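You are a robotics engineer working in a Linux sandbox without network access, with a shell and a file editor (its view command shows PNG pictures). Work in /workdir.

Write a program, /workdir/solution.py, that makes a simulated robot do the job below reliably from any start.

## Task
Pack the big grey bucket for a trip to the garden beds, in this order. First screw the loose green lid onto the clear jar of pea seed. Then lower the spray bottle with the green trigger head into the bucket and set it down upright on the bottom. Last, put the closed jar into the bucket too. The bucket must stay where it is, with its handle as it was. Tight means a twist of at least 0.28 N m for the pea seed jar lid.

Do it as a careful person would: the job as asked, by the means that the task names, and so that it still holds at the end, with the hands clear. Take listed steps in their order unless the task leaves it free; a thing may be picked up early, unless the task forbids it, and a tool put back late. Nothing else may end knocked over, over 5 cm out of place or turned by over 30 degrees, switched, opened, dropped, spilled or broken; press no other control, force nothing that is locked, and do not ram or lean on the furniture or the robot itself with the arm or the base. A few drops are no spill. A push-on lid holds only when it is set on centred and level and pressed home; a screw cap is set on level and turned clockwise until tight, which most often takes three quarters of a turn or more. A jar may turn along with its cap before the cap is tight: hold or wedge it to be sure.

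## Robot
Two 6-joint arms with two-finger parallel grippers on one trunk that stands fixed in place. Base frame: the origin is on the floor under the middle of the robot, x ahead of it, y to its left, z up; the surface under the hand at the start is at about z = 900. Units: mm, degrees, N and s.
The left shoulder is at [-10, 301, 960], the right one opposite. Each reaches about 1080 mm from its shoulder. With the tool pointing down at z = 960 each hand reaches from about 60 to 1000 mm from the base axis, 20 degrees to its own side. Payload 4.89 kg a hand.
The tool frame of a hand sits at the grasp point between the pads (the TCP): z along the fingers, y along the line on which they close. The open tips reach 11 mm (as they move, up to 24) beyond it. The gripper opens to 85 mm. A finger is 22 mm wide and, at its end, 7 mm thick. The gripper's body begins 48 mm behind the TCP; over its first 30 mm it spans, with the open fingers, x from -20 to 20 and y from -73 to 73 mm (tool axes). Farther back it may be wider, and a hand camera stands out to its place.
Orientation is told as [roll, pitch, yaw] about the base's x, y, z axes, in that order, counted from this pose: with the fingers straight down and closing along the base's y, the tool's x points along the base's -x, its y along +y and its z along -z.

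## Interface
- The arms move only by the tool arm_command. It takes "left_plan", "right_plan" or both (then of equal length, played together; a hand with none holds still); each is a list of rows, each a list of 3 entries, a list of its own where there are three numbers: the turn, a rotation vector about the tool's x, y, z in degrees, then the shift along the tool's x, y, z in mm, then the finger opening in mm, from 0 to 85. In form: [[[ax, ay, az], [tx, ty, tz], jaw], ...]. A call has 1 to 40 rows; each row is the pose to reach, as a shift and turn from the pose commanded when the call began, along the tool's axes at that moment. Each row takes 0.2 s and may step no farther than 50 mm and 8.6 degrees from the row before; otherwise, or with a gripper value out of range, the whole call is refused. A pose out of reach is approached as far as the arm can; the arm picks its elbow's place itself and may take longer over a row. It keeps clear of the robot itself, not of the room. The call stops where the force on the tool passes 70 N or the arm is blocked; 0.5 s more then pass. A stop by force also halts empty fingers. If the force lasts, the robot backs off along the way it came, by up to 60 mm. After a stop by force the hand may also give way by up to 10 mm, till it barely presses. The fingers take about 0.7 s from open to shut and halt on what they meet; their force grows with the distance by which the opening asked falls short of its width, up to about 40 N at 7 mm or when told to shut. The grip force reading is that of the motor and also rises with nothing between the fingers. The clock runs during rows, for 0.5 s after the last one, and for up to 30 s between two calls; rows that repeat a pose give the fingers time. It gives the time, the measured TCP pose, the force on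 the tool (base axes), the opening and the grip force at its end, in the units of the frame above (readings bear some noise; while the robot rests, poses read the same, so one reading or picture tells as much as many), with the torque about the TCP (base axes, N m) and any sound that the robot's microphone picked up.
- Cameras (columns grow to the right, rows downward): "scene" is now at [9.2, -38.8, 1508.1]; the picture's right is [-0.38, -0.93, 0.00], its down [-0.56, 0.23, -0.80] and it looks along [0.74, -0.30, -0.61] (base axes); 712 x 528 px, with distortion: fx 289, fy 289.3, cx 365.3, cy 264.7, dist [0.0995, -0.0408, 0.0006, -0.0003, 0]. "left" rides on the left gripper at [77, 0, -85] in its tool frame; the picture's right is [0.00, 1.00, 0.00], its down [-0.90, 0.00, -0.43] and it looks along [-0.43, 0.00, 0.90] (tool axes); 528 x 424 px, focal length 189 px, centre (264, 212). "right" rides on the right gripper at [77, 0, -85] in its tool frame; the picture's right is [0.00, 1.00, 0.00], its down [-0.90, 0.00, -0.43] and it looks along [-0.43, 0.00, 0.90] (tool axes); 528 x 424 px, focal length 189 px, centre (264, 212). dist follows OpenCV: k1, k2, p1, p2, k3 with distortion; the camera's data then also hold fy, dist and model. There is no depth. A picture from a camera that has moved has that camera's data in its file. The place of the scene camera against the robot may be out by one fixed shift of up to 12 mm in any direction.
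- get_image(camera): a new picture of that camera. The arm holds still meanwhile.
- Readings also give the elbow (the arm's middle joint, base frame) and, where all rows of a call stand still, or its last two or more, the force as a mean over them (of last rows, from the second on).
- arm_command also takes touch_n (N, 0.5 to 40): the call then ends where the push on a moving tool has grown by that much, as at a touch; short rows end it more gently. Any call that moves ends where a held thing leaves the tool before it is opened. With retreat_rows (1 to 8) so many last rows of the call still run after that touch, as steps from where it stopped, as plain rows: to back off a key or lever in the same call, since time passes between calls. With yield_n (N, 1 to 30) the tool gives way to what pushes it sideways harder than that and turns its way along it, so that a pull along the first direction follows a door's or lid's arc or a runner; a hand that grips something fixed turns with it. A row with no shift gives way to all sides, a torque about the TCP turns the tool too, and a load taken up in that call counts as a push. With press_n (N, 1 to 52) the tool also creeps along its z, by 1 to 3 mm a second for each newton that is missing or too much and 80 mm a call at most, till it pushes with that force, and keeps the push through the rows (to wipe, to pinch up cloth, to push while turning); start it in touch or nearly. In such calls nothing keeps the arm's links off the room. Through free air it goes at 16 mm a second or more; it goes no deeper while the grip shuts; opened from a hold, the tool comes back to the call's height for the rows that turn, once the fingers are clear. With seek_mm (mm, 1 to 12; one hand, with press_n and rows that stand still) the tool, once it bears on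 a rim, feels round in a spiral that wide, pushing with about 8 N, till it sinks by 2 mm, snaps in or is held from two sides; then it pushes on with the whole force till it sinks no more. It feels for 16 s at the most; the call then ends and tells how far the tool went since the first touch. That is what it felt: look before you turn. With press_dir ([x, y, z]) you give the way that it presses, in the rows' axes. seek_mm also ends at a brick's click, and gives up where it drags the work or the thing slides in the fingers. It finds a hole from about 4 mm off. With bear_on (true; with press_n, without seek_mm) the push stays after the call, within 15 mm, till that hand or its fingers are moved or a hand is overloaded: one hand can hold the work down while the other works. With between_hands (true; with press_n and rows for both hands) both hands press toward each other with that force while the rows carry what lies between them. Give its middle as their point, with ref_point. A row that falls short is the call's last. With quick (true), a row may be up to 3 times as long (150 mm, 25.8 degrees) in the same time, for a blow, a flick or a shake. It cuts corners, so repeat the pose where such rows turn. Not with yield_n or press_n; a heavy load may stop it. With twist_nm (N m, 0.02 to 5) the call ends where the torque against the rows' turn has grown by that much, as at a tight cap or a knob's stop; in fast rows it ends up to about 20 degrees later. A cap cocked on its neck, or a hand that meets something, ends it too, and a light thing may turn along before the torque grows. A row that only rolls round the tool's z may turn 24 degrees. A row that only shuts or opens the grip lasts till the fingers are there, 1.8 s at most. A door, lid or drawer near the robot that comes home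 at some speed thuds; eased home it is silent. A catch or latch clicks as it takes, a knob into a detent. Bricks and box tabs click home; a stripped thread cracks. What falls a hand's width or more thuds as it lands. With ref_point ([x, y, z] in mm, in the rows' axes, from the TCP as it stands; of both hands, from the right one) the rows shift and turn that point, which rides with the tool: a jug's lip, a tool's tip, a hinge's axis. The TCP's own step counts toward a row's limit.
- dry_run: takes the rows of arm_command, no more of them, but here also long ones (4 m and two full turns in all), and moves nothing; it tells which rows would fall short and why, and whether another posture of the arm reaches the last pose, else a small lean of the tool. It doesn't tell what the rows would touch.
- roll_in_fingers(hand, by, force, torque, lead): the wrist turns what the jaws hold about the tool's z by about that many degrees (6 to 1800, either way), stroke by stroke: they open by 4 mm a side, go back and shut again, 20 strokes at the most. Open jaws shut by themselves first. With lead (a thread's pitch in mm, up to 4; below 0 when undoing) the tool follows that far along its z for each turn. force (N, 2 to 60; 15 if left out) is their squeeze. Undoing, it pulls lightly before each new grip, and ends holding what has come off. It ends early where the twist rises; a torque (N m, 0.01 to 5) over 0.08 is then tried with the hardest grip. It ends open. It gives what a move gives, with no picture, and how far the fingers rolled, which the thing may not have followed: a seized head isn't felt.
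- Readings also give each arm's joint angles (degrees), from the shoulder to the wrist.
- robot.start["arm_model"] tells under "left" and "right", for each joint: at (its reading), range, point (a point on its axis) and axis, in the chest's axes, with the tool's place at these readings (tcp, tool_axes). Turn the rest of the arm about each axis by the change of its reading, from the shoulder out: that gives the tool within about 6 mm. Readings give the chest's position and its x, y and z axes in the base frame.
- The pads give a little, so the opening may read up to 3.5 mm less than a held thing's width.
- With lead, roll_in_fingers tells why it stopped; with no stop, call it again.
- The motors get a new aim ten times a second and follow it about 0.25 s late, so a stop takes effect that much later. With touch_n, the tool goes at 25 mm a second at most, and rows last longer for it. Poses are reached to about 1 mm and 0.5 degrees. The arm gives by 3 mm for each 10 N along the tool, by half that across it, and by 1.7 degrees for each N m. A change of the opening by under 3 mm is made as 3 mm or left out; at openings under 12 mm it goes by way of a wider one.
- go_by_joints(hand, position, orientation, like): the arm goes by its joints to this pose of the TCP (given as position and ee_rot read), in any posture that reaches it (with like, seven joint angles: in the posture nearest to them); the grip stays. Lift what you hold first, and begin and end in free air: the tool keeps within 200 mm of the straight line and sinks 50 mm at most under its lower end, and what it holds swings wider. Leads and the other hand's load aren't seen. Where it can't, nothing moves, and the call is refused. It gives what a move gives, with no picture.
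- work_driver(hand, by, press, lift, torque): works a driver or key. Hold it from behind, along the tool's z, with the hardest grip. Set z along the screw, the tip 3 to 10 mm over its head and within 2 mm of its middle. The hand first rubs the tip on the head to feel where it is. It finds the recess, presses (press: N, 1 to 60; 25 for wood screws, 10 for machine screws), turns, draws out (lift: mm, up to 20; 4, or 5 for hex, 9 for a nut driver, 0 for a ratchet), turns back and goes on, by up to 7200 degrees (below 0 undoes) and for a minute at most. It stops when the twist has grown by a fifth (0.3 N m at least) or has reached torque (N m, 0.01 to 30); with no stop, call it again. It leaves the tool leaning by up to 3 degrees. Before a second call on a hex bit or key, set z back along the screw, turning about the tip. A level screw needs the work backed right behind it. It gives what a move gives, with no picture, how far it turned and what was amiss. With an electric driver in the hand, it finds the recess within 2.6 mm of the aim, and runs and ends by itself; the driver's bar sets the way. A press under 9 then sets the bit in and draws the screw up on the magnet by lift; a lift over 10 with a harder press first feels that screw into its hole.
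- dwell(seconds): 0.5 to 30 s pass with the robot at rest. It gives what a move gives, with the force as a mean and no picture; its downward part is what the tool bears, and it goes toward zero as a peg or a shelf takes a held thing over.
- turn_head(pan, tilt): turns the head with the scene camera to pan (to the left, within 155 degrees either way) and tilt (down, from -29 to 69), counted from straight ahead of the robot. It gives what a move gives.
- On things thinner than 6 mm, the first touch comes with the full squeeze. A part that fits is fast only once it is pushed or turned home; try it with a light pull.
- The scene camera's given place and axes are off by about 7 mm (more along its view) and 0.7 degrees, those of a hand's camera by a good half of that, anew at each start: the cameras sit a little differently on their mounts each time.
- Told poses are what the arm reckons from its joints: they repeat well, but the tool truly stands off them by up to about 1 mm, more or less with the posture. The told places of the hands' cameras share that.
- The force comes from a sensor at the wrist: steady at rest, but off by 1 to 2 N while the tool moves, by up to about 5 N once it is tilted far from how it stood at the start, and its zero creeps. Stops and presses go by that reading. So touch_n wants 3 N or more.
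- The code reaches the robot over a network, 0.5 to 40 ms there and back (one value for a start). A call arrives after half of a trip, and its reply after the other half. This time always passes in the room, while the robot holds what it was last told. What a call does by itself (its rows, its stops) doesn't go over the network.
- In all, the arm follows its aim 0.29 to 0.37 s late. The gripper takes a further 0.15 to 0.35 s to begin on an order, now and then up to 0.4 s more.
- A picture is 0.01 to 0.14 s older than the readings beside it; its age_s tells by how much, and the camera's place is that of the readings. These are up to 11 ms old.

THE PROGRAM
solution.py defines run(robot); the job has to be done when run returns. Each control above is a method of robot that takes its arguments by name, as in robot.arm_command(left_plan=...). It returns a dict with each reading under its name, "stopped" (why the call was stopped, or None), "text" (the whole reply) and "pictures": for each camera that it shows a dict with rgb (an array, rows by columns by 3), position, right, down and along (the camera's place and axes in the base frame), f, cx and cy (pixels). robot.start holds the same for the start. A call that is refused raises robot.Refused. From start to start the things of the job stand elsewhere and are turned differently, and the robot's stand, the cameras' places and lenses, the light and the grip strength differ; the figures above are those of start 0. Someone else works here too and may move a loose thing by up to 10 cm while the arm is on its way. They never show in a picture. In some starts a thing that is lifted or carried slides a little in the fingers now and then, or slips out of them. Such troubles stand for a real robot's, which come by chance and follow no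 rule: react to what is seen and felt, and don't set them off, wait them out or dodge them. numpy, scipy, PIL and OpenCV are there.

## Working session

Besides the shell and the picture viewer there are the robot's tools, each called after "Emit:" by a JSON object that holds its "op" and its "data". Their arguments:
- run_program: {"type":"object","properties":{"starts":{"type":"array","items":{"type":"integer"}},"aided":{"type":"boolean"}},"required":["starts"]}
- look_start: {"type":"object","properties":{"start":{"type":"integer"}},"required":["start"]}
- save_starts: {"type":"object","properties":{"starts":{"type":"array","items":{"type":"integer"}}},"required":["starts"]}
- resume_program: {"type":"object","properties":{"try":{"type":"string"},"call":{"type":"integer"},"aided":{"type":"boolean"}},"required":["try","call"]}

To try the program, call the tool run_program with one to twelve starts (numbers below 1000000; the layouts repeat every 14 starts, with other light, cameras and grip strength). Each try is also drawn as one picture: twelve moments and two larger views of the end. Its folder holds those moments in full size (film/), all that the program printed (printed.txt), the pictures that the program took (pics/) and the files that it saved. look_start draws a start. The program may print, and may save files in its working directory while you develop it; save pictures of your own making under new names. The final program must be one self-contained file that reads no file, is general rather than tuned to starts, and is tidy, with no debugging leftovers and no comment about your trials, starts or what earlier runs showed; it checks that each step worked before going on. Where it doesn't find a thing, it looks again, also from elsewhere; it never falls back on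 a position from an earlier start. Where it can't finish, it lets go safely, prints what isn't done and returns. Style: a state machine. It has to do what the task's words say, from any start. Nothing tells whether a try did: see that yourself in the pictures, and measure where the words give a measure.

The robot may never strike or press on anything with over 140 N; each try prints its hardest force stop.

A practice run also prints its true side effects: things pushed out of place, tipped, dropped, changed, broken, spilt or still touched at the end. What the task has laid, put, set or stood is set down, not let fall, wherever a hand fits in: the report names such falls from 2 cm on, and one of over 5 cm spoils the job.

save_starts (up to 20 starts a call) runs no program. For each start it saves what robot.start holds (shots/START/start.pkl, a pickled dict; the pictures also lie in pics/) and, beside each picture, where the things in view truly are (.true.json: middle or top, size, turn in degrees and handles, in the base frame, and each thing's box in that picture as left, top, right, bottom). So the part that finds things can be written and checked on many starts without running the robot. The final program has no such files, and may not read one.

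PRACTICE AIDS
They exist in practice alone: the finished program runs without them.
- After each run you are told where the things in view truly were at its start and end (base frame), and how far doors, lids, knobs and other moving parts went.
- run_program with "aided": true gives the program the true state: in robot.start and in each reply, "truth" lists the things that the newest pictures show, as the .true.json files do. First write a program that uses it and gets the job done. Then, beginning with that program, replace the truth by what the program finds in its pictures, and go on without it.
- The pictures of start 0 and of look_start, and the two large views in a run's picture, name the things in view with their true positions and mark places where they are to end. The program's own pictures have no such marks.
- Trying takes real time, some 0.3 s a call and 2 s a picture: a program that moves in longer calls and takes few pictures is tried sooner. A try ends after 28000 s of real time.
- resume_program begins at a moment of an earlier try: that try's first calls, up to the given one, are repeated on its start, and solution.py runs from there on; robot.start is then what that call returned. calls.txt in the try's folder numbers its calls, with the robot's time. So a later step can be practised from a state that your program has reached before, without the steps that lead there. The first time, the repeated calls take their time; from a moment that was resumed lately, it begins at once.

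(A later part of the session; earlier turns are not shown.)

View /tmp/m0.png

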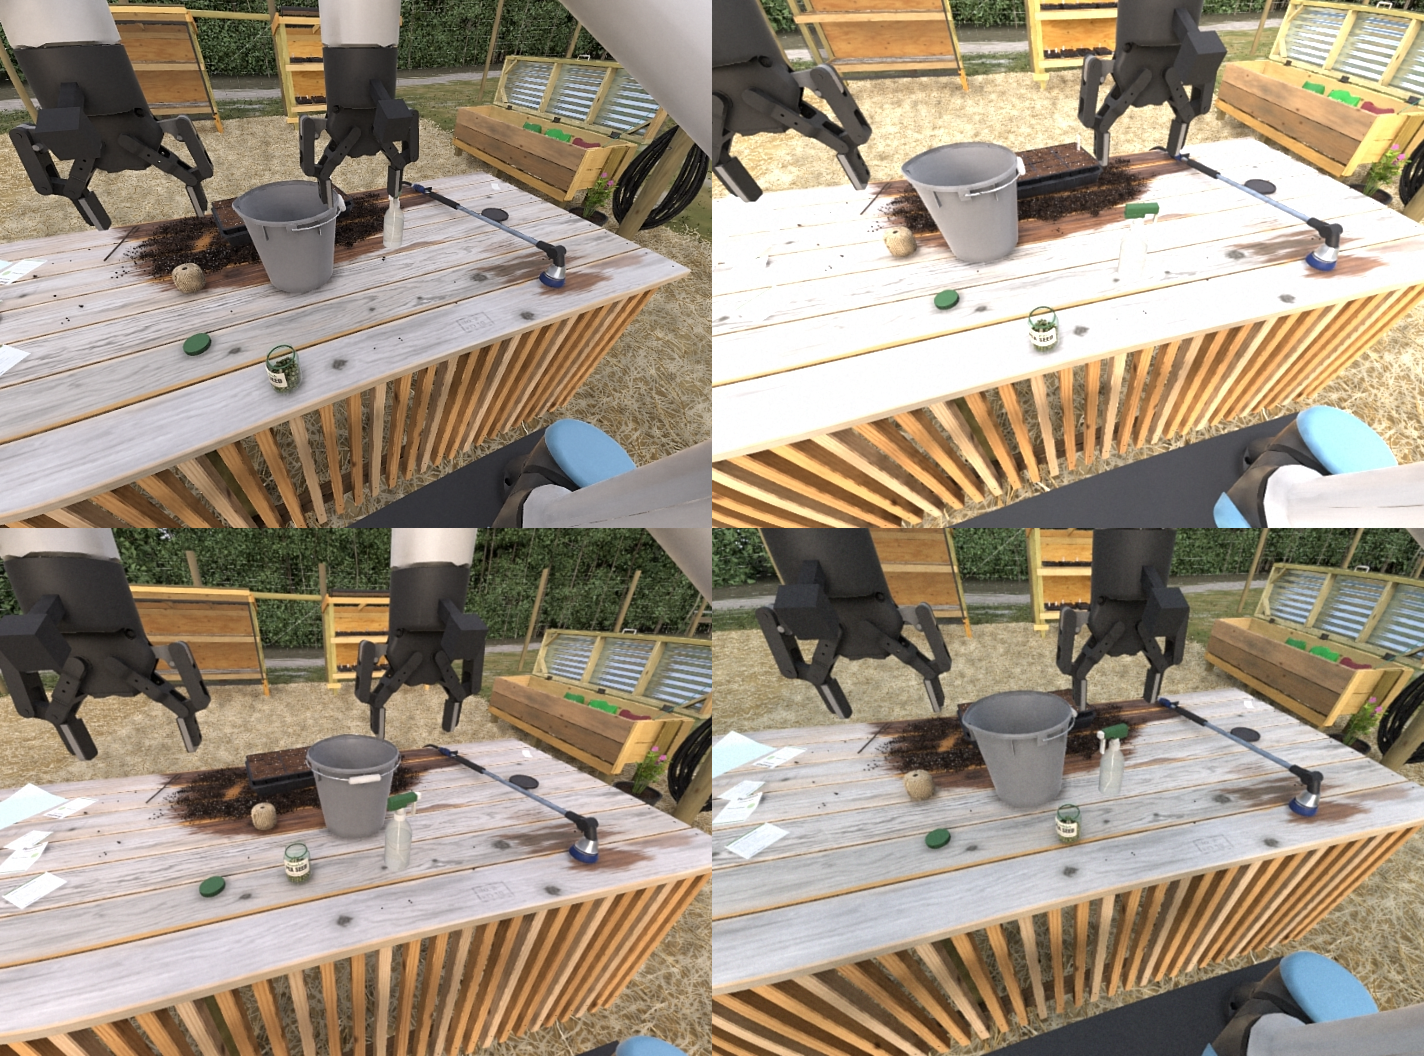

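View /tmp/m1.png

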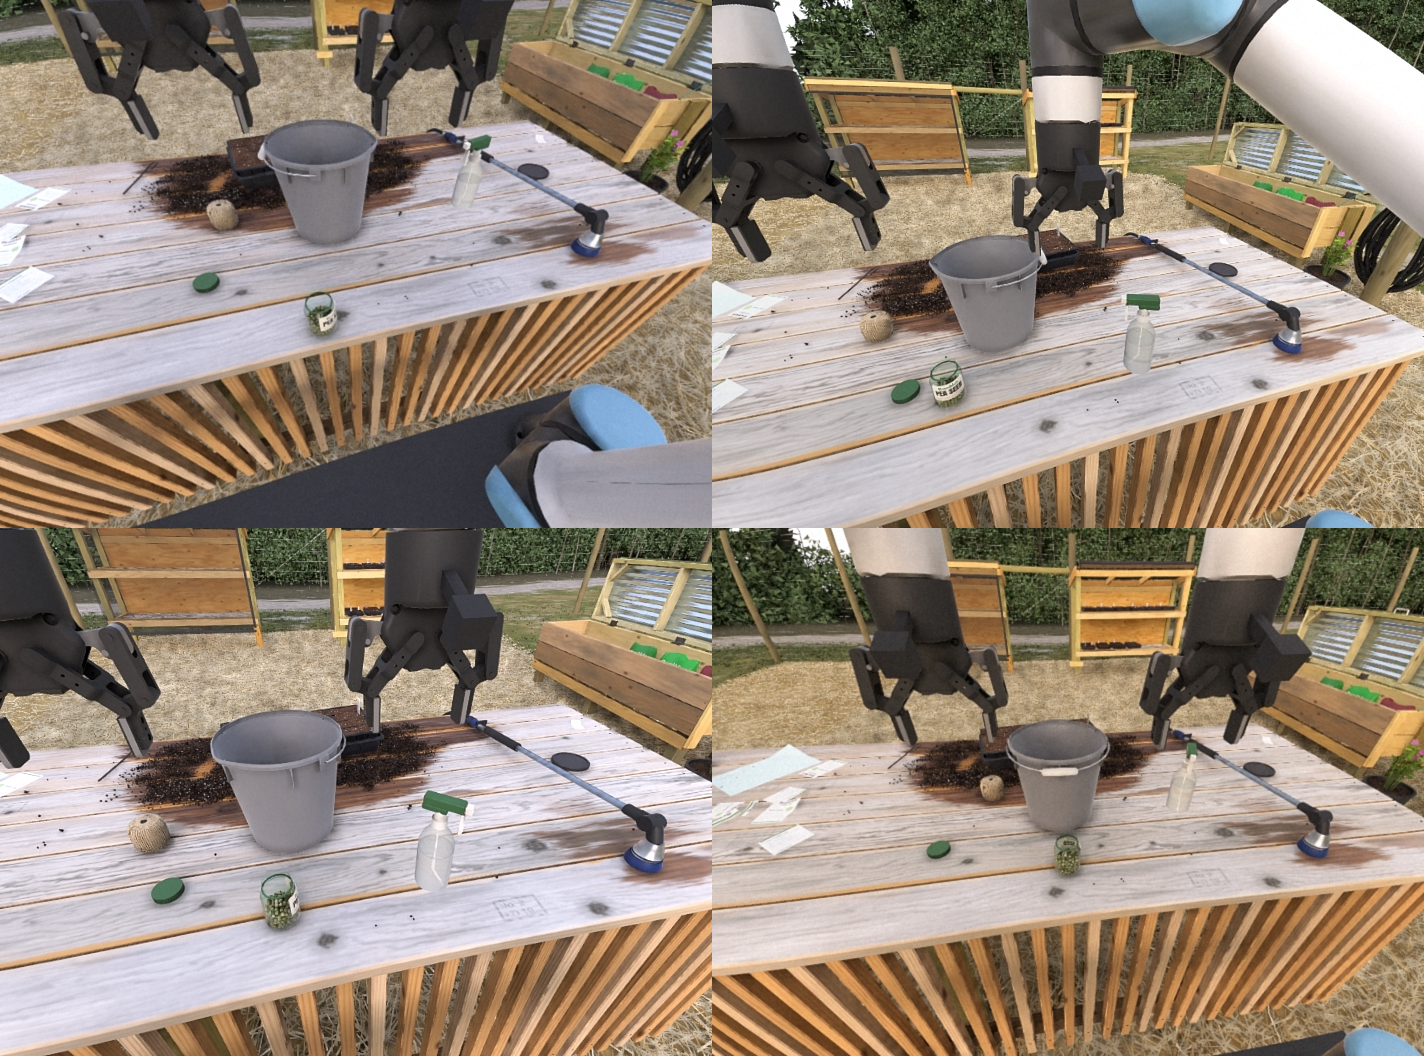

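View /tmp/m2.png

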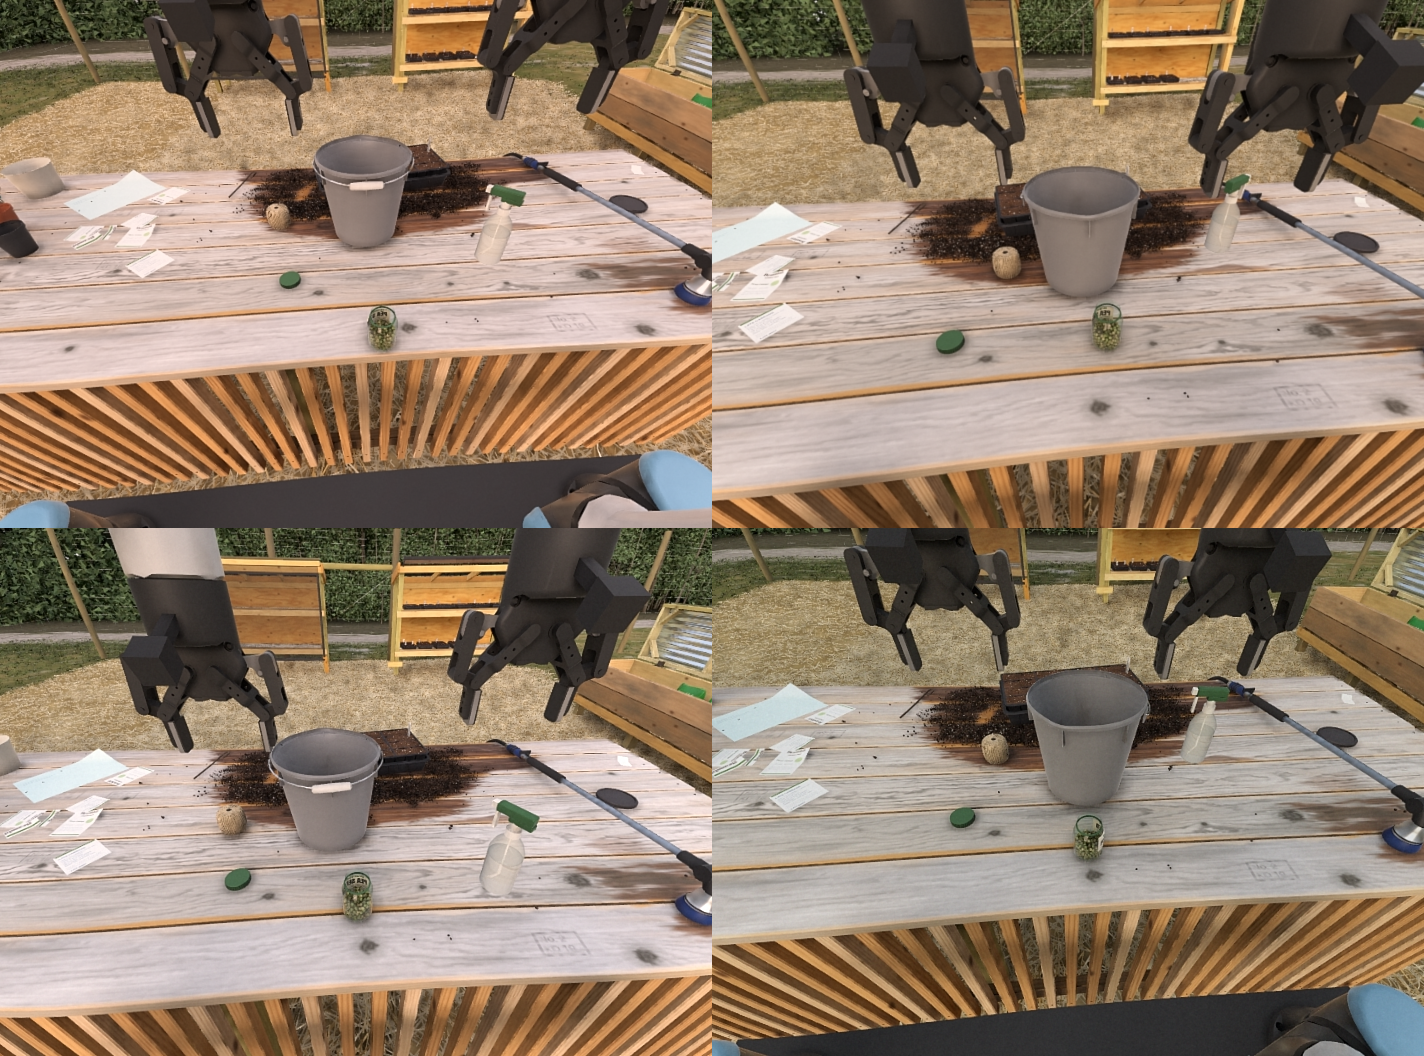

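View /tmp/m3.png

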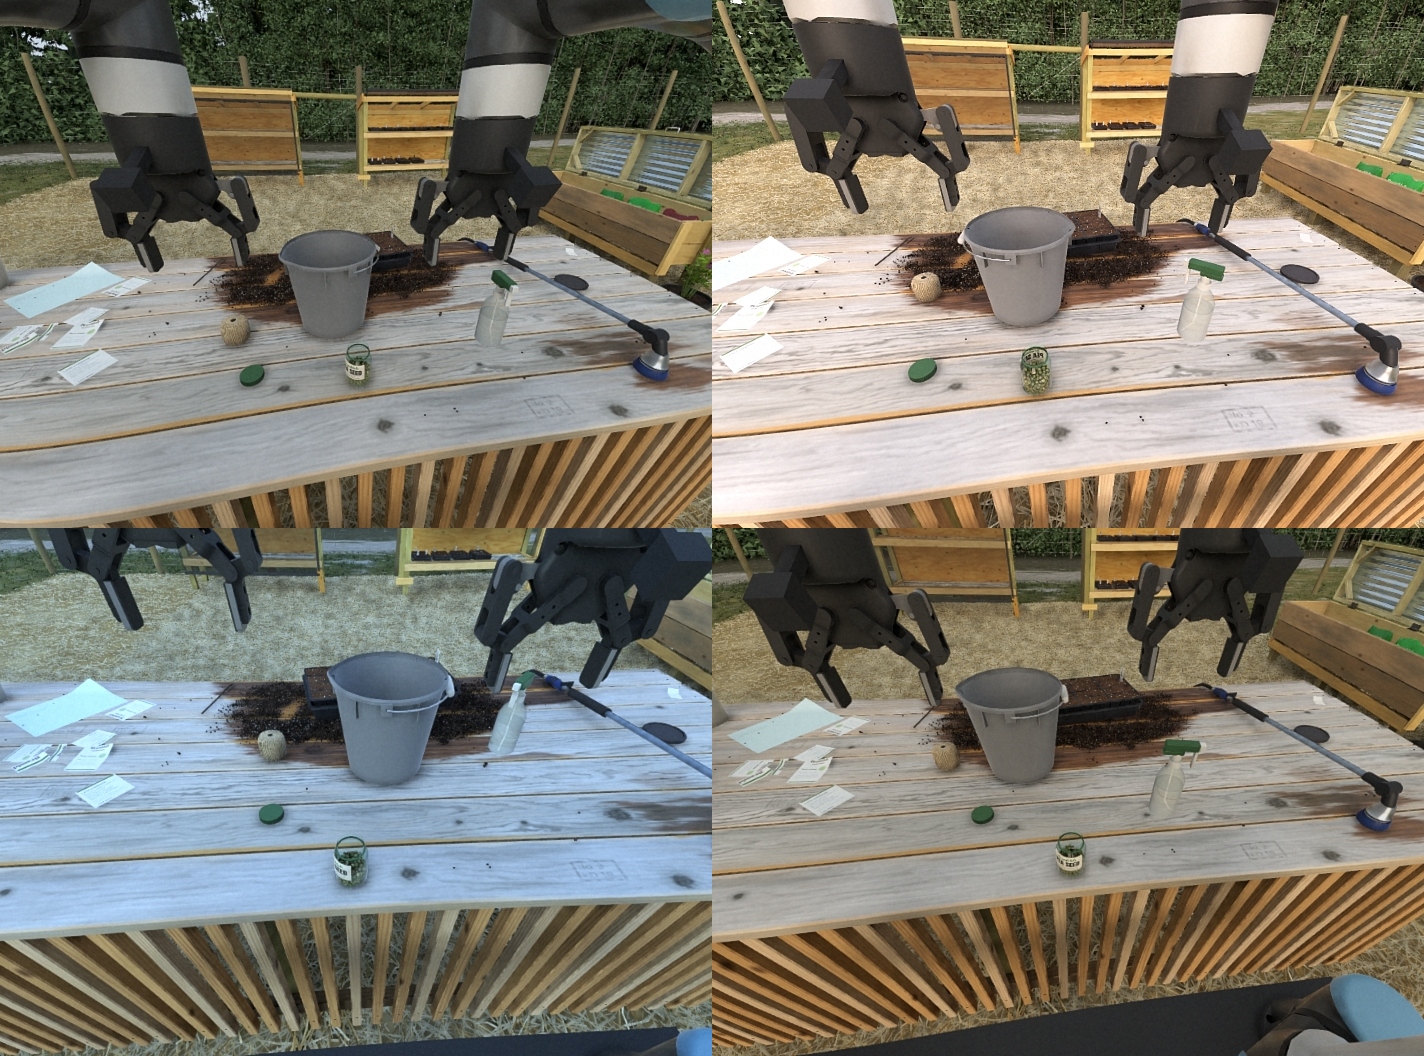

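```bash
cd /workdir; python3 -c "
import json,pickle
for s in range(20):
    seen={}
    for c in ['scene','left','right']:
        for t in json.load(open(f'shots/{s}/pics/000_{c}.true.json'))['things']: seen[t['name']]=t
    st=pickle.load(open(f'shots/{s}/start.pkl','rb'))
    print(s, st['left_position'], st['right_position'], st['head pan, tilt'], st['pictures']['scene']['f'],st['pictures']['left']['f'],st['pictures']['right']['f'], st['pictures']['scene']['position'])
    for n,t in seen.items(): print('    ',[v for k,v in t.items() if k not in ('box','tilt')] if 'size' in t else t)
"
```

```text
0 [380.6, 75.9, 1355.9] [350.7, -166.0, 1355.9] [-22.2, 37.3] 289.0 189.0 189.0 [   9.2  -38.8 1508.1]
     ['pea seed jar', [421.0, -9.0, 951.0], [68.0, 68.0, 103.0], -154.0, [900.0, 1003.0]]
     ['plant mister', [838.0, -470.0, 1012.0], [94.0, 74.0, 225.0], -44.0, [900.0, 1125.0]]
     ['bucket', [801.0, -117.0, 1032.0], [280.0, 276.0, 265.0], -8.0, [900.0, 1165.0]]
1 [349.0, 170.4, 1355.3] [342.1, -183.0, 1355.6] [-15.2, 43.2] 297.7 189.0 189.0 [   8.   -25.6 1497.7]
     ['pea seed jar', [413.0, -43.0, 951.0], [68.0, 68.0, 103.0], -114.0, [900.0, 1003.0]]
     ['plant mister', [567.0, -329.0, 1012.0], [94.0, 74.0, 225.0], 77.0, [900.0, 1125.0]]
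     ['bucket', [834.0, 75.0, 1032.0], [280.0, 276.0, 265.0], -1.0, [900.0, 1165.0]]
     {'name': 'plant mister trigger', 'centre': [560.0, -360.0, 1078.0], 'handles': [[559.0, -363.0, 1074.0]], 'moves': 'turns', 'axis': [0.98, -0.22, 0.0], 'pivot': [560.0, -358.0, 1103.0], 'now': -0.0, 'shut_open': [0.0, 20.0]}
2 [363.4, 136.4, 1397.8] [351.0, -165.4, 1398.9] [-14.5, 31.2] 295.1 189.0 189.0 [  17.7  -26.9 1519.2]
     ['pea seed jar', [637.0, 13.0, 951.0], [68.0, 68.0, 103.0], -99.0, [900.0, 1003.0]]
     ['plant mister', [617.0, -273.0, 1012.0], [94.0, 74.0, 225.0], 100.0, [900.0, 1125.0]]
     ['bucket', [850.0, -191.0, 1032.0], [280.0, 276.0, 265.0], -90.0, [900.0, 1165.0]]
     {'name': 'plant mister trigger', 'centre': [622.0, -304.0, 1078.0], 'handles': [[623.0, -307.0, 1074.0]], 'moves': 'turns', 'axis': [0.99, 0.17, 0.0], 'pivot': [622.0, -303.0, 1103.0], 'now': -0.0, 'shut_open': [0.0, 20.0], 'box': [210, 256, 217, 268]}
3 [378.2, 87.6, 1355.9] [347.1, -173.6, 1356.1] [-14.8, 40.0] 288.1 189.0 189.0 [  11.2  -25.7 1503.5]
     ['pea seed jar', [530.0, -154.0, 951.0], [68.0, 68.0, 103.0], -130.0, [900.0, 1003.0]]
     ['plant mister', [683.0, -319.0, 1012.0], [94.0, 74.0, 225.0], -76.0, [900.0, 1125.0]]
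     ['bucket', [768.0, -79.0, 1032.0], [280.0, 276.0, 265.0], 14.0, [900.0, 1165.0]]
     {'name': 'plant mister trigger', 'centre': [676.0, -289.0, 1078.0], 'handles': [[675.0, -285.0, 1074.0]], 'moves': 'turns', 'axis': [-0.97, -0.24, 0.0], 'pivot': [676.0, -290.0, 1103.0], 'now': -0.0, 'shut_open': [0.0, 20.0], 'box': [217, 281, 224, 297]}
4 [383.3, 58.1, 1356.2] [342.3, -182.1, 1356.3] [-15.6, 45.6] 291.2 189.0 189.0 [   5.5  -25.5 1493.9]
     ['pea seed jar', [400.0, -33.0, 951.0], [68.0, 68.0, 103.0], -38.0, [900.0, 1003.0]]
     ['plant mister', [760.0, -568.0, 1012.0], [94.0, 74.0, 225.0], -74.0, [900.0, 1125.0]]
     ['bucket', [779.0, -114.0, 1032.0], [280.0, 276.0, 265.0], 166.0, [900.0, 1165.0]]
5 [357.7, 150.7, 1391.9] [368.4, -120.9, 1355.7] [-17.1, 28.4] 287.0 189.0 189.0 [  18.   -32.  1524.7]
     ['pea seed jar', [557.0, 127.0, 951.0], [68.0, 68.0, 103.0], -76.0, [900.0, 1003.0]]
     ['plant mister', [517.0, -338.0, 1012.0], [94.0, 74.0, 225.0], -111.0, [900.0, 1125.0]]
     ['bucket', [774.0, 2.0, 1032.0], [280.0, 276.0, 265.0], 0.0, [900.0, 1165.0]]
     {'name': 'plant mister trigger', 'centre': [528.0, -308.0, 1078.0], 'handles': [[529.0, -305.0, 1074.0]], 'moves': 'turns', 'axis': [-0.93, 0.36, 0.0], 'pivot': [528.0, -310.0, 1103.0], 'now': -0.0, 'shut_open': [0.0, 20.0], 'box': [177, 230, 188, 244]}
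6 [353.4, 160.6, 1356.2] [358.3, -148.9, 1356.2] [-11.8, 35.0] 345.5 189.0 189.0 [  16.3  -21.4 1512.2]
     ['pea seed jar', [488.0, 49.0, 951.0], [68.0, 68.0, 103.0], 6.0, [900.0, 1003.0]]
     ['plant mister', [502.0, -278.0, 1012.0], [94.0, 74.0, 225.0], 50.0, [900.0, 1125.0]]
     ['bucket', [763.0, 18.0, 1032.0], [280.0, 276.0, 265.0], 38.0, [900.0, 1165.0]]
     {'name': 'plant mister trigger', 'centre': [482.0, -302.0, 1078.0], 'handles': [[480.0, -304.0, 1074.0]], 'moves': 'turns', 'axis': [0.76, -0.65, 0.0], 'pivot': [483.0, -301.0, 1103.0], 'now': -0.0, 'shut_open': [0.0, 20.0], 'box': [190, 216, 201, 228]}
7 [377.4, 91.8, 1355.7] [328.2, -207.3, 1355.7] [-8.3, 34.5] 286.4 189.0 189.0 [  17.8  -15.2 1513.1]
     ['pea seed jar', [540.0, -66.0, 951.0], [68.0, 68.0, 103.0], 50.0, [900.0, 1003.0]]
     ['plant mister', [737.0, -463.0, 1012.0], [94.0, 74.0, 225.0], -23.0, [900.0, 1125.0]]
     ['bucket', [782.0, -72.0, 1032.0], [280.0, 276.0, 265.0], -94.0, [900.0, 1165.0]]
     {'name': 'bucket handle', 'centre': [650.0, -63.0, 1138.0], 'handles': [[637.0, -62.0, 1137.0]], 'moves': 'turns', 'axis': [-0.07, -1.0, 0.0], 'pivot': [782.0, -72.0, 1145.0], 'now': 93.0, 'shut_open': [93.0, -93.0], 'box': [259, 299, 344, 343]}
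8 [375.1, 99.4, 1384.5] [326.5, -209.5, 1406.4] [-4.2, 42.8] 288.4 189.0 189.0 [  11.6   -7.2 1498.4]
     ['pea seed jar', [388.0, -61.0, 951.0], [68.0, 68.0, 103.0], 116.0, [900.0, 1003.0]]
     ['plant mister', [659.0, -403.0, 1012.0], [94.0, 74.0, 225.0], -132.0, [900.0, 1125.0]]
     ['bucket', [841.0, -50.0, 1032.0], [280.0, 276.0, 265.0], -90.0, [900.0, 1165.0]]
     {'name': 'bucket handle', 'centre': [708.0, -50.0, 1138.0], 'handles': [[695.0, -50.0, 1137.0]], 'moves': 'turns', 'axis': [0.0, -1.0, 0.0], 'pivot': [841.0, -50.0, 1145.0], 'now': 93.0, 'shut_open': [93.0, -93.0], 'box': [270, 300, 347, 341]}
9 [379.7, 83.4, 1356.3] [322.9, -215.5, 1355.8] [-4.9, 37.3] 327.2 189.0 189.0 [  16.4   -8.9 1508.2]
     ['pea seed jar', [522.0, -118.0, 951.0], [68.0, 68.0, 103.0], 119.0, [900.0, 1003.0]]
     ['plant mister', [866.0, -534.0, 1012.0], [94.0, 74.0, 225.0], 122.0, [900.0, 1125.0]]
     ['bucket', [774.0, -88.0, 1032.0], [280.0, 276.0, 265.0], 91.0, [900.0, 1165.0]]
10 [362.8, 137.8, 1356.0] [342.4, -182.5, 1391.1] [-3.6, 33.8] 299.0 189.0 189.0 [  19.3   -6.6 1514.4]
     ['pea seed jar', [452.0, -11.0, 951.0], [68.0, 68.0, 103.0], 100.0, [900.0, 1003.0]]
     ['plant mister', [514.0, -344.0, 1012.0], [94.0, 74.0, 225.0], -146.0, [900.0, 1125.0]]
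     ['bucket', [739.0, 56.0, 1032.0], [280.0, 276.0, 265.0], -83.0, [900.0, 1165.0]]
     {'name': 'bucket handle', 'centre': [607.0, 41.0, 1138.0], 'handles': [[594.0, 39.0, 1137.0]], 'moves': 'turns', 'axis': [0.12, -0.99, 0.0], 'pivot': [739.0, 56.0, 1145.0], 'now': 93.0, 'shut_open': [93.0, -93.0], 'box': [296, 269, 409, 322]}
     {'name': 'plant mister trigger', 'centre': [540.0, -327.0, 1078.0], 'handles': [[543.0, -325.0, 1074.0]], 'moves': 'turns', 'axis': [-0.56, 0.83, 0.0], 'pivot': [539.0, -327.0, 1103.0], 'now': -0.0, 'shut_open': [0.0, 20.0], 'box': [204, 235, 211, 245]}
11 [375.8, 96.4, 1356.2] [345.0, -177.6, 1355.8] [-5.0, 43.2] 306.0 189.0 189.0 [  11.1   -8.4 1497.8]
     ['pea seed jar', [434.0, -73.0, 951.0], [68.0, 68.0, 103.0], 4.0, [900.0, 1003.0]]
     ['plant mister', [771.0, -430.0, 1012.0], [94.0, 74.0, 225.0], -101.0, [900.0, 1125.0]]
     ['bucket', [679.0, -87.0, 1032.0], [280.0, 276.0, 265.0], 63.0, [900.0, 1165.0]]
12 [367.0, 126.1, 1356.1] [331.4, -201.3, 1356.6] [-9.4, 27.8] 284.8 189.0 189.0 [  21.6  -17.8 1525.8]
     ['pea seed jar', [551.0, -90.0, 951.0], [68.0, 68.0, 103.0], -134.0, [900.0, 1003.0]]
     ['plant mister', [621.0, -497.0, 1012.0], [94.0, 74.0, 225.0], -1.0, [900.0, 1125.0]]
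     ['bucket', [808.0, -42.0, 1032.0], [280.0, 276.0, 265.0], 22.0, [900.0, 1165.0]]
13 [365.5, 130.4, 1387.5] [342.2, -183.0, 1355.8] [-6.9, 33.0] 306.8 189.0 189.0 [  19.3  -12.8 1515.9]
     ['pea seed jar', [484.0, 15.0, 951.0], [68.0, 68.0, 103.0], 112.0, [900.0, 1003.0]]
     ['plant mister', [604.0, -396.0, 1012.0], [94.0, 74.0, 225.0], -129.0, [900.0, 1125.0]]
     ['bucket', [778.0, 45.0, 1032.0], [280.0, 276.0, 265.0], 173.0, [900.0, 1165.0]]
     {'name': 'plant mister trigger', 'centre': [624.0, -372.0, 1078.0], 'handles': [[626.0, -369.0, 1074.0]], 'moves': 'turns', 'axis': [-0.78, 0.62, 0.0], 'pivot': [623.0, -373.0, 1103.0], 'now': -0.0, 'shut_open': [0.0, 20.0], 'box': [183, 269, 192, 284]}
14 [366.0, 128.4, 1403.1] [330.1, -203.2, 1356.6] [-3.1, 42.4] 331.7 189.0 189.0 [  12.1   -5.3 1499.1]
     ['pea seed jar', [421.0, -9.0, 951.0], [68.0, 68.0, 103.0], -154.0, [900.0, 1003.0]]
     ['plant mister', [838.0, -470.0, 1012.0], [94.0, 74.0, 225.0], -44.0, [900.0, 1125.0]]
     ['bucket', [801.0, -117.0, 1032.0], [280.0, 276.0, 265.0], -8.0, [900.0, 1165.0]]
15 [352.1, 163.2, 1355.9] [347.0, -173.6, 1376.5] [-7.2, 41.9] 294.6 189.0 189.0 [  11.9  -12.4 1500. ]
     ['pea seed jar', [413.0, -43.0, 951.0], [68.0, 68.0, 103.0], -114.0, [900.0, 1003.0]]
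     ['plant mister', [567.0, -329.0, 1012.0], [94.0, 74.0, 225.0], 77.0, [900.0, 1125.0]]
     ['bucket', [834.0, 75.0, 1032.0], [280.0, 276.0, 265.0], -1.0, [900.0, 1165.0]]
     {'name': 'plant mister trigger', 'centre': [560.0, -360.0, 1078.0], 'handles': [[559.0, -363.0, 1074.0]], 'moves': 'turns', 'axis': [0.98, -0.22, 0.0], 'pivot': [560.0, -358.0, 1103.0], 'now': -0.0, 'shut_open': [0.0, 20.0], 'box': [184, 247, 192, 257]}
16 [375.1, 98.1, 1355.4] [347.7, -172.3, 1355.6] [-9.8, 37.0] 318.7 189.0 189.0 [  15.6  -17.6 1508.7]
     ['pea seed jar', [637.0, 13.0, 951.0], [68.0, 68.0, 103.0], -99.0, [900.0, 1003.0]]
     ['plant mister', [617.0, -273.0, 1012.0], [94.0, 74.0, 225.0], 100.0, [900.0, 1125.0]]
     ['bucket', [850.0, -191.0, 1032.0], [280.0, 276.0, 265.0], -90.0, [900.0, 1165.0]]
     {'name': 'plant mister trigger', 'centre': [622.0, -304.0, 1078.0], 'handles': [[623.0, -307.0, 1074.0]], 'moves': 'turns', 'axis': [0.99, 0.17, 0.0], 'pivot': [622.0, -303.0, 1103.0], 'now': -0.0, 'shut_open': [0.0, 20.0], 'box': [210, 266, 217, 279]}
     {'name': 'bucket handle', 'centre': [717.0, -191.0, 1138.0], 'handles': [[704.0, -191.0, 1137.0]], 'moves': 'turns', 'axis': [0.0, -1.0, 0.0], 'pivot': [850.0, -191.0, 1145.0], 'now': 93.0, 'shut_open': [93.0, -93.0], 'box': [204, 312, 301, 354]}
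17 [372.3, 110.4, 1355.6] [321.1, -217.5, 1383.9] [-14.0, 36.6] 346.2 189.0 189.0 [  14.3  -25.1 1509.4]
     ['pea seed jar', [530.0, -154.0, 951.0], [68.0, 68.0, 103.0], -130.0, [900.0, 1003.0]]
     ['plant mister', [684.0, -319.0, 1012.0], [94.0, 74.0, 225.0], -76.0, [900.0, 1125.0]]
     ['bucket', [768.0, -79.0, 1032.0], [280.0, 276.0, 265.0], 14.0, [900.0, 1165.0]]
18 [370.3, 116.3, 1355.5] [374.9, -289.9, 1355.8] [-15.5, 44.4] 293.7 189.0 189.0 [   6.8  -25.6 1495.8]
     ['pea seed jar', [400.0, -33.0, 951.0], [68.0, 68.0, 103.0], -38.0, [900.0, 1003.0]]
     ['plant mister', [760.0, -568.0, 1012.0], [94.0, 74.0, 225.0], -74.0, [900.0, 1125.0]]
     ['bucket', [779.0, -114.0, 1032.0], [280.0, 276.0, 265.0], 166.0, [900.0, 1165.0]]
19 [361.5, 140.2, 1356.1] [361.3, -141.1, 1356.4] [-5.9, 32.2] 289.8 189.0 189.0 [  19.9  -11.  1517.5]
     ['pea seed jar', [557.0, 127.0, 951.0], [68.0, 68.0, 103.0], -76.0, [900.0, 1003.0]]
     ['plant mister', [517.0, -338.0, 1012.0], [94.0, 74.0, 225.0], -111.0, [900.0, 1125.0]]
     ['bucket', [774.0, 2.0, 1032.0], [280.0, 276.0, 265.0], 0.0, [900.0, 1165.0]]
     {'name': 'plant mister trigger', 'centre': [528.0, -308.0, 1078.0], 'handles': [[529.0, -305.0, 1074.0]], 'moves': 'turns', 'axis': [-0.93, 0.37, 0.0], 'pivot': [528.0, -310.0, 1103.0], 'now': -0.0, 'shut_open': [0.0, 20.0], 'box': [184, 233, 194, 247]}
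```

```bash
cd /workdir; python3 -c "
import cv2,numpy as np,json
rows=[]
for name in ['plant mister','pea seed jar']:
  t=[]
  for s in range(14):
    im=cv2.imread(f'shots/{s}/pics/000_scene.png')
    b=[x for x in json.load(open(f'shots/{s}/pics/000_scene.true.json'))['things'] if x['name']==name][0]['box']
    cx,cy=(b[0]+b[2])//2,(b[1]+b[3])//2
    h=56 if 'mis' in name else 35
    w=35
    t.append(cv2.resize(im[cy-h:cy+h,cx-w:cx+w],None,fx=3,fy=3,interpolation=cv2.INTER_CUBIC))
  rows+= [np.hstack(t[:7]),np.hstack(t[7:])]
cv2.imwrite('/tmp/a.png',np.vstack(rows))
"
```

```text
(no output)
```

View /tmp/a.png

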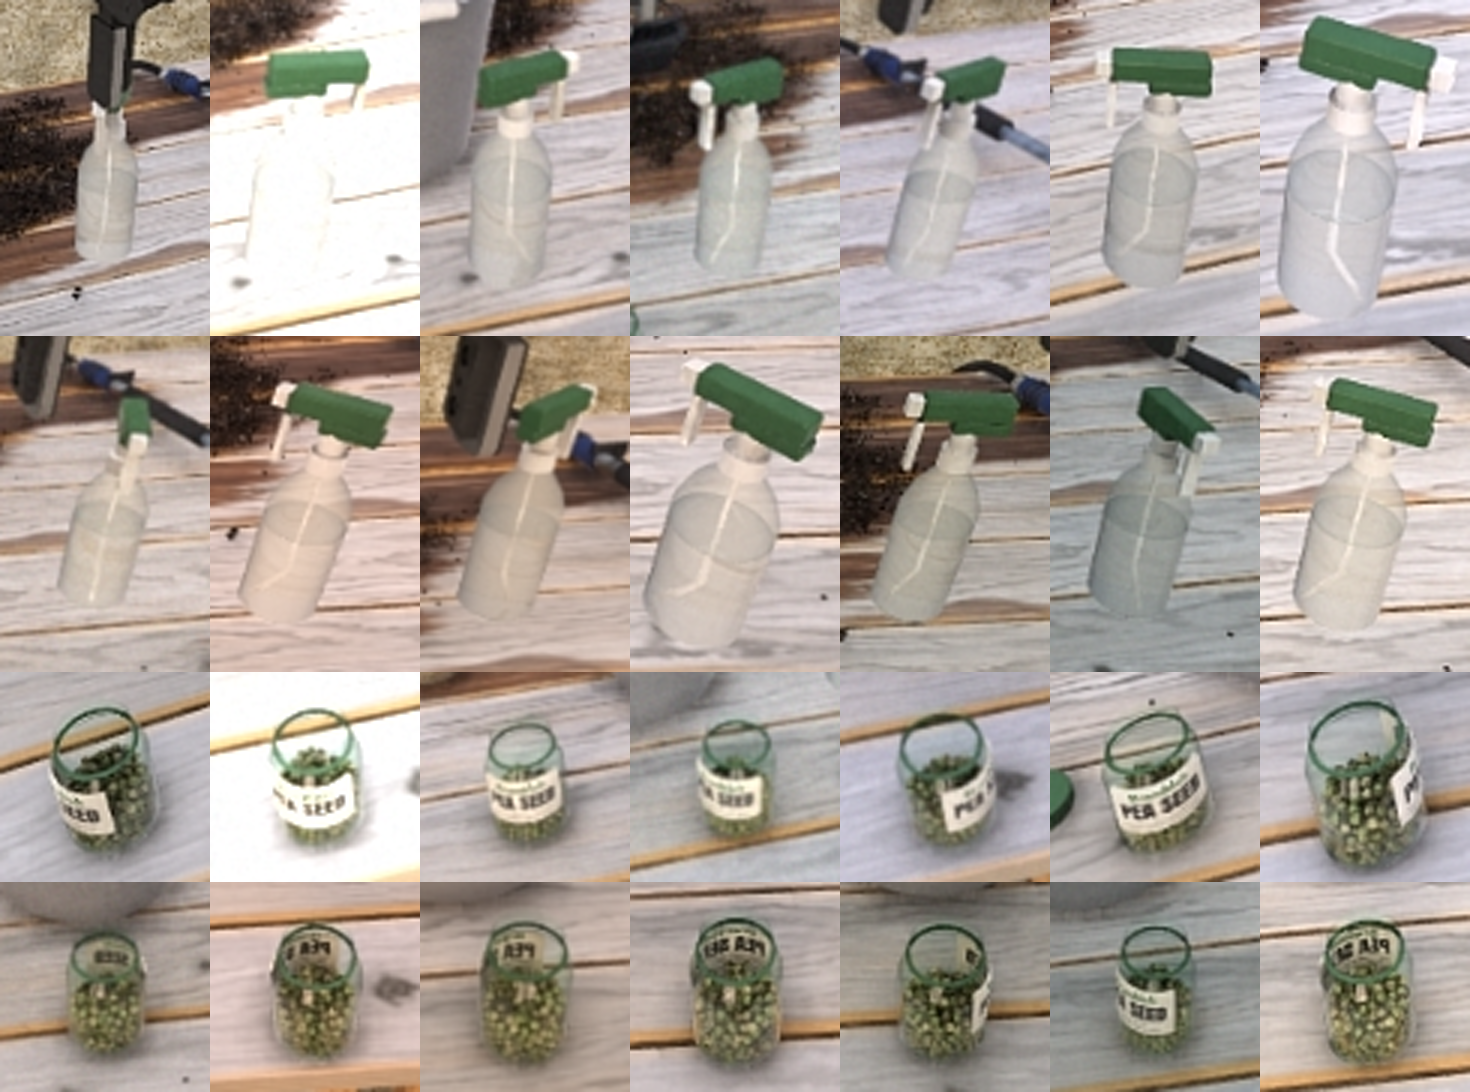

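```bash
mkdir -p /workdir/dev; cd /workdir; cat > dev/base.py <<'EOF'
import math, pickle, json
import numpy as np, cv2
from scipy.spatial.transform import Rotation as Rot
R0 = np.diag([-1.0, 1.0, -1.0])
def rpy_to_R(rpy): return Rot.from_euler('xyz', rpy, degrees=True).as_matrix() @ R0
def R_to_rpy(R): return Rot.from_matrix(R @ R0).as_euler('xyz', degrees=True)
def down(yaw): return rpy_to_R([0, 0, yaw])
class Bot:
    def __init__(s, robot):
        s.r = robot; s.last = robot.start; s.jaw = {h: min(85., robot.start[h+'_finger_gap']) for h in ('left','right')}
        s.shots = []; s.truth = {}; s.take(robot.start)
    def take(s, rep):
        s.last = {**s.last, **rep}
        for t in rep.get('truth', None) or []:
            if isinstance(t, dict): s.truth[t['name']] = t
        return rep
    def pose(s, h): return np.array(s.last[h+'_position'], float), rpy_to_R(s.last[h+'_ee_rot'])
    def move(s, h, p=None, R=None, jaw=None, step=40., turn=8., hold=0, **kw):
        while True:
            p0, Ra = s.pose(h)
            pt = p0 if p is None else np.array(p, float); Rt = Ra if R is None else R
            if jaw is not None: s.jaw[h] = jaw
            d = Ra.T @ (pt - p0); w = Rot.from_matrix(Ra.T @ Rt).as_rotvec(degrees=True)
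            n = max(1, math.ceil(np.linalg.norm(d)/step), math.ceil(np.linalg.norm(w)/turn))
            m = min(n, 40-hold)
            rows = [[list(map(float, w*i/n)), list(map(float, d*i/n)), float(s.jaw[h])] for i in range(1, m+1)]
            rows += [rows[-1]]*hold
            rep = s.take(s.r.arm_command(**{h+'_plan': rows}, **kw))
            if m == n or rep['stopped']: return rep
    def shot(s, cam, tag=''):
        rep = s.take(s.r.get_image(camera=cam))
        pic = dict(rep['pictures'][cam]); pic['cam'] = cam; pic['tag'] = tag
        pic['poses'] = {h: s.pose(h) for h in ('left','right')}; pic['truth'] = dict(s.truth)
        pic['gaps'] = {h: s.last[h+'_finger_gap'] for h in ('left','right')}
        s.shots.append(pic); return pic
    def save(s): pickle.dump(s.shots, open('shots.pkl','wb'))
EOF
cat > dev/e1.py <<'EOF'
def run(robot):
    b = Bot(robot)
    print([m for m in dir(robot) if not m.startswith('_')])
    print(robot.start['truth'])
    T = b.truth
    jar = np.array(T['pea seed jar']['centre']); bot = np.array(T['plant mister']['centre']); bu = np.array(T['bucket']['centre'])
    rep = b.move('left', [400, 350, 1356], down(0)); print(rep['text']); print({k: v for k, v in rep.items() if k not in ('text','pictures')}); print(list(rep.get('pictures', {})))
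    b.move('right', [400, -450, 1356], down(0))
    rep = b.take(robot.turn_head(pan=-5, tilt=40)); print(rep['text'])
    b.shot('scene'); print(b.last['text'])
    b.move('left', [jar[0], jar[1], 1200], down(0)); b.shot('left')
    b.move('left', [jar[0], jar[1], 1060], down(0)); b.shot('left')
    b.move('left', [jar[0], jar[1], 1060], down(-90)); b.shot('left'); b.shot('scene')
    b.move('left', [jar[0], jar[1], 1200], down(0))
    b.move('left', [540, 200, 1200], down(0)); b.shot('left')
    b.move('left', [540, 200, 1000], down(0)); b.shot('left')
    b.move('left', [400, 350, 1300], down(0))
    b.move('right', [bot[0], bot[1], 1300], down(0)); b.shot('right')
    b.move('right', [bot[0], bot[1], 1180], down(0)); b.shot('right')
    b.move('right', [bot[0], bot[1], 1180], down(90)); b.shot('right')
    b.move('right', [bot[0], bot[1], 1300], down(0))
    b.move('right', [bu[0], bu[1], 1300], down(0)); b.shot('right')
    b.move('right', [bu[0], bu[1], 1220], down(0)); b.shot('right')
    b.move('right', [bu[0], bu[1], 1220], down(90)); b.shot('right'); b.shot('scene')
    b.move('right', [bu[0], bu[1], 1100], down(0)); b.shot('right')
    b.move('right', [bu[0], bu[1], 1300], down(0))
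    b.save()
EOF
cat dev/base.py dev/e1.py > solution.py
```

```text
(no output)
```

Emit:
{"op": "run_program", "data": {"starts": [3], "aided": true}}

```text
start 3: the program ran to its end; ended at 41 s after 34 calls; force stops 0; side effects: none; picture: runs/002_start3/film.png
truly, at the start (base frame, mm): pea seed jar middle [530.0, -154.0, 951.0], turned -130.0 degrees; plant mister middle [683.0, -319.0, 1012.0], turned -76.0 degrees; bucket middle [768.0, -79.0, 1032.0], turned 14.0 degrees; plant mister trigger middle [676.0, -289.0, 1078.0], turned to -0.0 degrees (shut 0.0, open 20.0)
truly, at the end (base frame, mm): pea seed jar middle [530.0, -154.0, 951.0], turned -130.0 degrees; plant mister middle [683.0, -319.0, 1012.0], turned -76.0 degrees; bucket middle [768.0, -79.0, 1032.0], turned 14.0 degrees; bucket handle middle [801.0, -208.0, 1138.0], turned to 93.0 degrees (shut 93.0, open -93.0); plant mister trigger middle [676.0, -289.0, 1078.0], turned to -0.0 degrees (shut 0.0, open 20.0); ball of twine middle [811.0, 241.0, 935.0], turned -90.0 degrees; pea seed jar lid middle [600.0, 180.0, 907.0], turned -90.0 degrees
truly, parts that move: plant mister trigger turns from 0 (shut) to 20 (open) degrees: -0 at the start, -0 to -0 on the way, -0 at the end; bucket handle turns from 93 (shut) to -93 (open) degrees: 93 at the start, 93 to 93 on the way, 93 at the end
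1379.1]
left joints allow a turn about the tool's z of: [160.0, -180.0]
chest position: [0.0, 0.0, 960.0]
chest axes: [[1.0, 0.0001, 0.0], [-0.0001, 1.0, 0.0001], [0.0, -0.0001, 1.0]]
head pan, tilt: [-14.8, 40.0]
{'stopped': None, 'time_s': 2.1, 'left_position': [399.5, 349.8, 1355.8], 'left_ee_rot': [-0.2, -0.1, -0.1], 'left_wrist_force': [-0.1, -0.6, 0.1], 'left_wrist_torque': [0.09, -0.03, 0.01], 'left_finger_gap': 85.2, 'left_finger_force': 0.1, 'left_joint angles': [-11.2, -13.9, 0.0, 68.8, 55.0, 89.8, -11.3], 'left_elbow': [-38.0, 393.0, 1373.2], 'right_position': [347.0, -173.7, 1356.2], 'right_ee_rot': [0.0, 0.0, 0.0], 'right_wrist_force': [-0.1, -0.2, -0.1], 'right_wrist_torque': [0.03, -0.01, -0.01], 'right_finger_gap': 85.2, 'right_finger_force': 0.1, 'right_joint angles': [19.9, -9.7, 0.0, 65.7, 56.1, 90.0, 19.9], 'right_elbow': [-9.9, -438.2, 1379.1], "left joints allow a turn about the tool's z of": [160.0, -180.0], 'chest position': [0.0, 0.0, 960.0], 'chest axes': [[1.0, 0.0001, 0.0], [-0.0001, 1.0, 0.0001], [0.0, -0.0001, 1.0]], 'head pan, tilt': [-14.8, 40.0], 'truth': [{'name': 'pea seed jar', 'centre': [530.0, -154.0, 951.0], 'size': [68.0, 68.0, 103.0], 'yaw': -130.0, 'tilt': 0, 'foot_top_z': [900.0, 1003.0]}, {'name': 'plant mister', 'centre': [683.0, -319.0, 1012.0], 'size': [94.0, 74.0, 225.0], 'yaw': -76.0, 'tilt': 0, 'foot_top_z': [900.0, 1125.0]}, {'name': 'bucket', 'centre': [768.0, -79.0, 1032.0], 'size': [280.0, 276.0, 265.0], 'yaw': 14.0, 'tilt': 0, 'foot_top_z': [900.0, 1165.0]}, {'name': 'plant mister trigger', 'centre': [676.0, -289.0, 1078.0], 'handles': [[675.0, -285.0, 1074.0]], 'moves': 'turns', 'axis': [-0.97, -0.24, 0.0], 'pivot': [676.0, -290.0, 1103.0], 'now': -0.0, 'shut_open': [0.0, 20.0]}]}
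[]
time_s: 5.5
left_position: [399.6, 350.3, 1355.7]
left_ee_rot: [0.0, -0.1, -0.1]
left_wrist_force: [-0.2, -0.2, 0.2]
left_wrist_torque: [0.02, -0.02, 0.01]
left_finger_gap: 85.2
left_finger_force: 0.1
left_joint angles: [-11.1, -13.8, 0.0, 68.8, 55.0, 90.0, -11.2]
left_elbow: [-38.0, 394.0, 1373.1]
right_position: [400.0, -449.8, 1355.9]
right_ee_rot: [0.0, 0.0, 0.0]
right_wrist_force: [-0.3, 0.1, -0.6]
right_wrist_torque: [-0.01, -0.03, -0.01]
right_finger_gap: 85.2
right_finger_force: 0.1
right_joint angles: [-28.1, -14.5, 0.0, 69.2, 54.7, 90.0, -28.1]
right_elbow: [-29.9, -363.9, 1372.2]
chest position: [0.0, 0.1, 960.0]
chest axes: [[1.0, 0.0, 0.0], [0.0, 1.0, 0.0], [0.0, 0.0, 1.0]]
head pan, tilt: [-5.0, 40.0]
taken
```

```bash
cd /workdir; ls runs/002_start3 runs/002_start3/pics | head -60; cat runs/002_start3/calls.txt | cut -c1-200 | head -8; head -c 1500 runs/002_start3/printed.txt; cat > dev/mont.py <<'EOF'
import sys,cv2,numpy as np,pickle
def mont(ims,cols=3,out='/tmp/a.png',scale=1):
    h=max(i.shape[0] for i in ims); w=max(i.shape[1] for i in ims)
    ims=[cv2.copyMakeBorder(i,0,h-i.shape[0],0,w-i.shape[1],cv2.BORDER_CONSTANT) for i in ims]
    while len(ims)%cols: ims.append(np.zeros_like(ims[0]))
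    m=np.vstack([np.hstack(ims[i:i+cols]) for i in range(0,len(ims),cols)])
    if scale!=1: m=cv2.resize(m,None,fx=scale,fy=scale,interpolation=cv2.INTER_CUBIC if scale>1 else cv2.INTER_AREA)
    cv2.imwrite(out,m)
if __name__=='__main__':
    S=pickle.load(open(sys.argv[1]+'/shots.pkl','rb'))
    idx=[int(a) for a in sys.argv[2].split(',')]
    mont([S[i]['rgb'][...,::-1] for i in idx],int(sys.argv[3]) if len(sys.argv)>3 else 3,scale=float(sys.argv[4]) if len(sys.argv)>4 else 1)
EOF
python3 dev/mont.py runs/002_start3 1,2,3,5,6,7,8,9,10,11,12,14
```

```text
runs/002_start3:
calls.txt
film
film.png
pics
printed.txt
shots.pkl
solution.py

runs/002_start3/pics:
000_left.json
000_left.png
000_right.json
000_right.png
000_scene.json
000_scene.png
005_scene.json
005_scene.png
007_left.json
007_left.png
009_left.json
009_left.png
012_left.json
012_left.png
013_scene.json
013_scene.png
017_left.json
017_left.png
019_left.json
019_left.png
023_right.json
023_right.png
025_right.json
025_right.png
027_right.json
027_right.png
031_right.json
031_right.png
033_right.json
033_right.png
035_right.json
035_right.png
036_scene.json
036_scene.png
038_right.json
038_right.png
1 2.1 s arm_command
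2 4.3 s arm_command
3 5.5 s turn_head
4 5.5 s get_image
5 8.9 s arm_command
6 9.0 s get_image
7 10.4 s arm_command
8 10.5 s get_image
['Refused', 'start']
[{'name': 'pea seed jar', 'centre': [530.0, -154.0, 951.0], 'size': [68.0, 68.0, 103.0], 'yaw': -130.0, 'tilt': 0, 'foot_top_z': [900.0, 1003.0]}, {'name': 'plant mister', 'centre': [683.0, -319.0, 1012.0], 'size': [94.0, 74.0, 225.0], 'yaw': -76.0, 'tilt': 0, 'foot_top_z': [900.0, 1125.0]}, {'name': 'bucket', 'centre': [768.0, -79.0, 1032.0], 'size': [280.0, 276.0, 265.0], 'yaw': 14.0, 'tilt': 0, 'foot_top_z': [900.0, 1165.0]}, {'name': 'plant mister trigger', 'centre': [676.0, -289.0, 1078.0], 'handles': [[675.0, -285.0, 1074.0]], 'moves': 'turns', 'axis': [-0.97, -0.24, 0.0], 'pivot': [676.0, -290.0, 1103.0], 'now': -0.0, 'shut_open': [0.0, 20.0]}]
time_s: 2.1
left_position: [399.5, 349.8, 1355.8]
left_ee_rot: [-0.2, -0.1, -0.1]
left_wrist_force: [-0.1, -0.6, 0.1]
left_wrist_torque: [0.09, -0.03, 0.01]
left_finger_gap: 85.2
left_finger_force: 0.1
left_joint angles: [-11.2, -13.9, 0.0, 68.8, 55.0, 89.8, -11.3]
left_elbow: [-38.0, 393.0, 1373.2]
right_position: [347.0, -173.7, 1356.2]
right_ee_rot: [0.0, 0.0, 0.0]
right_wrist_force: [-0.1, -0.2, -0.1]
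right_wrist_torque: [0.03, -0.01, -0.01]
right_finger_gap: 85.2
right_finger_force: 0.1
right_joint angles: [19.9, -9.7, 0.0, 65.7, 56.1, 90.0, 19.9]
right_elbow: [-9.9, -438.2, 1379.1]
left joints allow a turn about the tool's z of: [160.0, -180.0]
chest position: [0.0, 0.0, 960.0]
chest axes: [[1.0, 0.0001, 0.0], [-0.0001, 1.0, 0.0001], [0.0, -0.0001, 1.0]]
head pan, tilt: [-14.8, 40.0]
{'stopped': None, 
```

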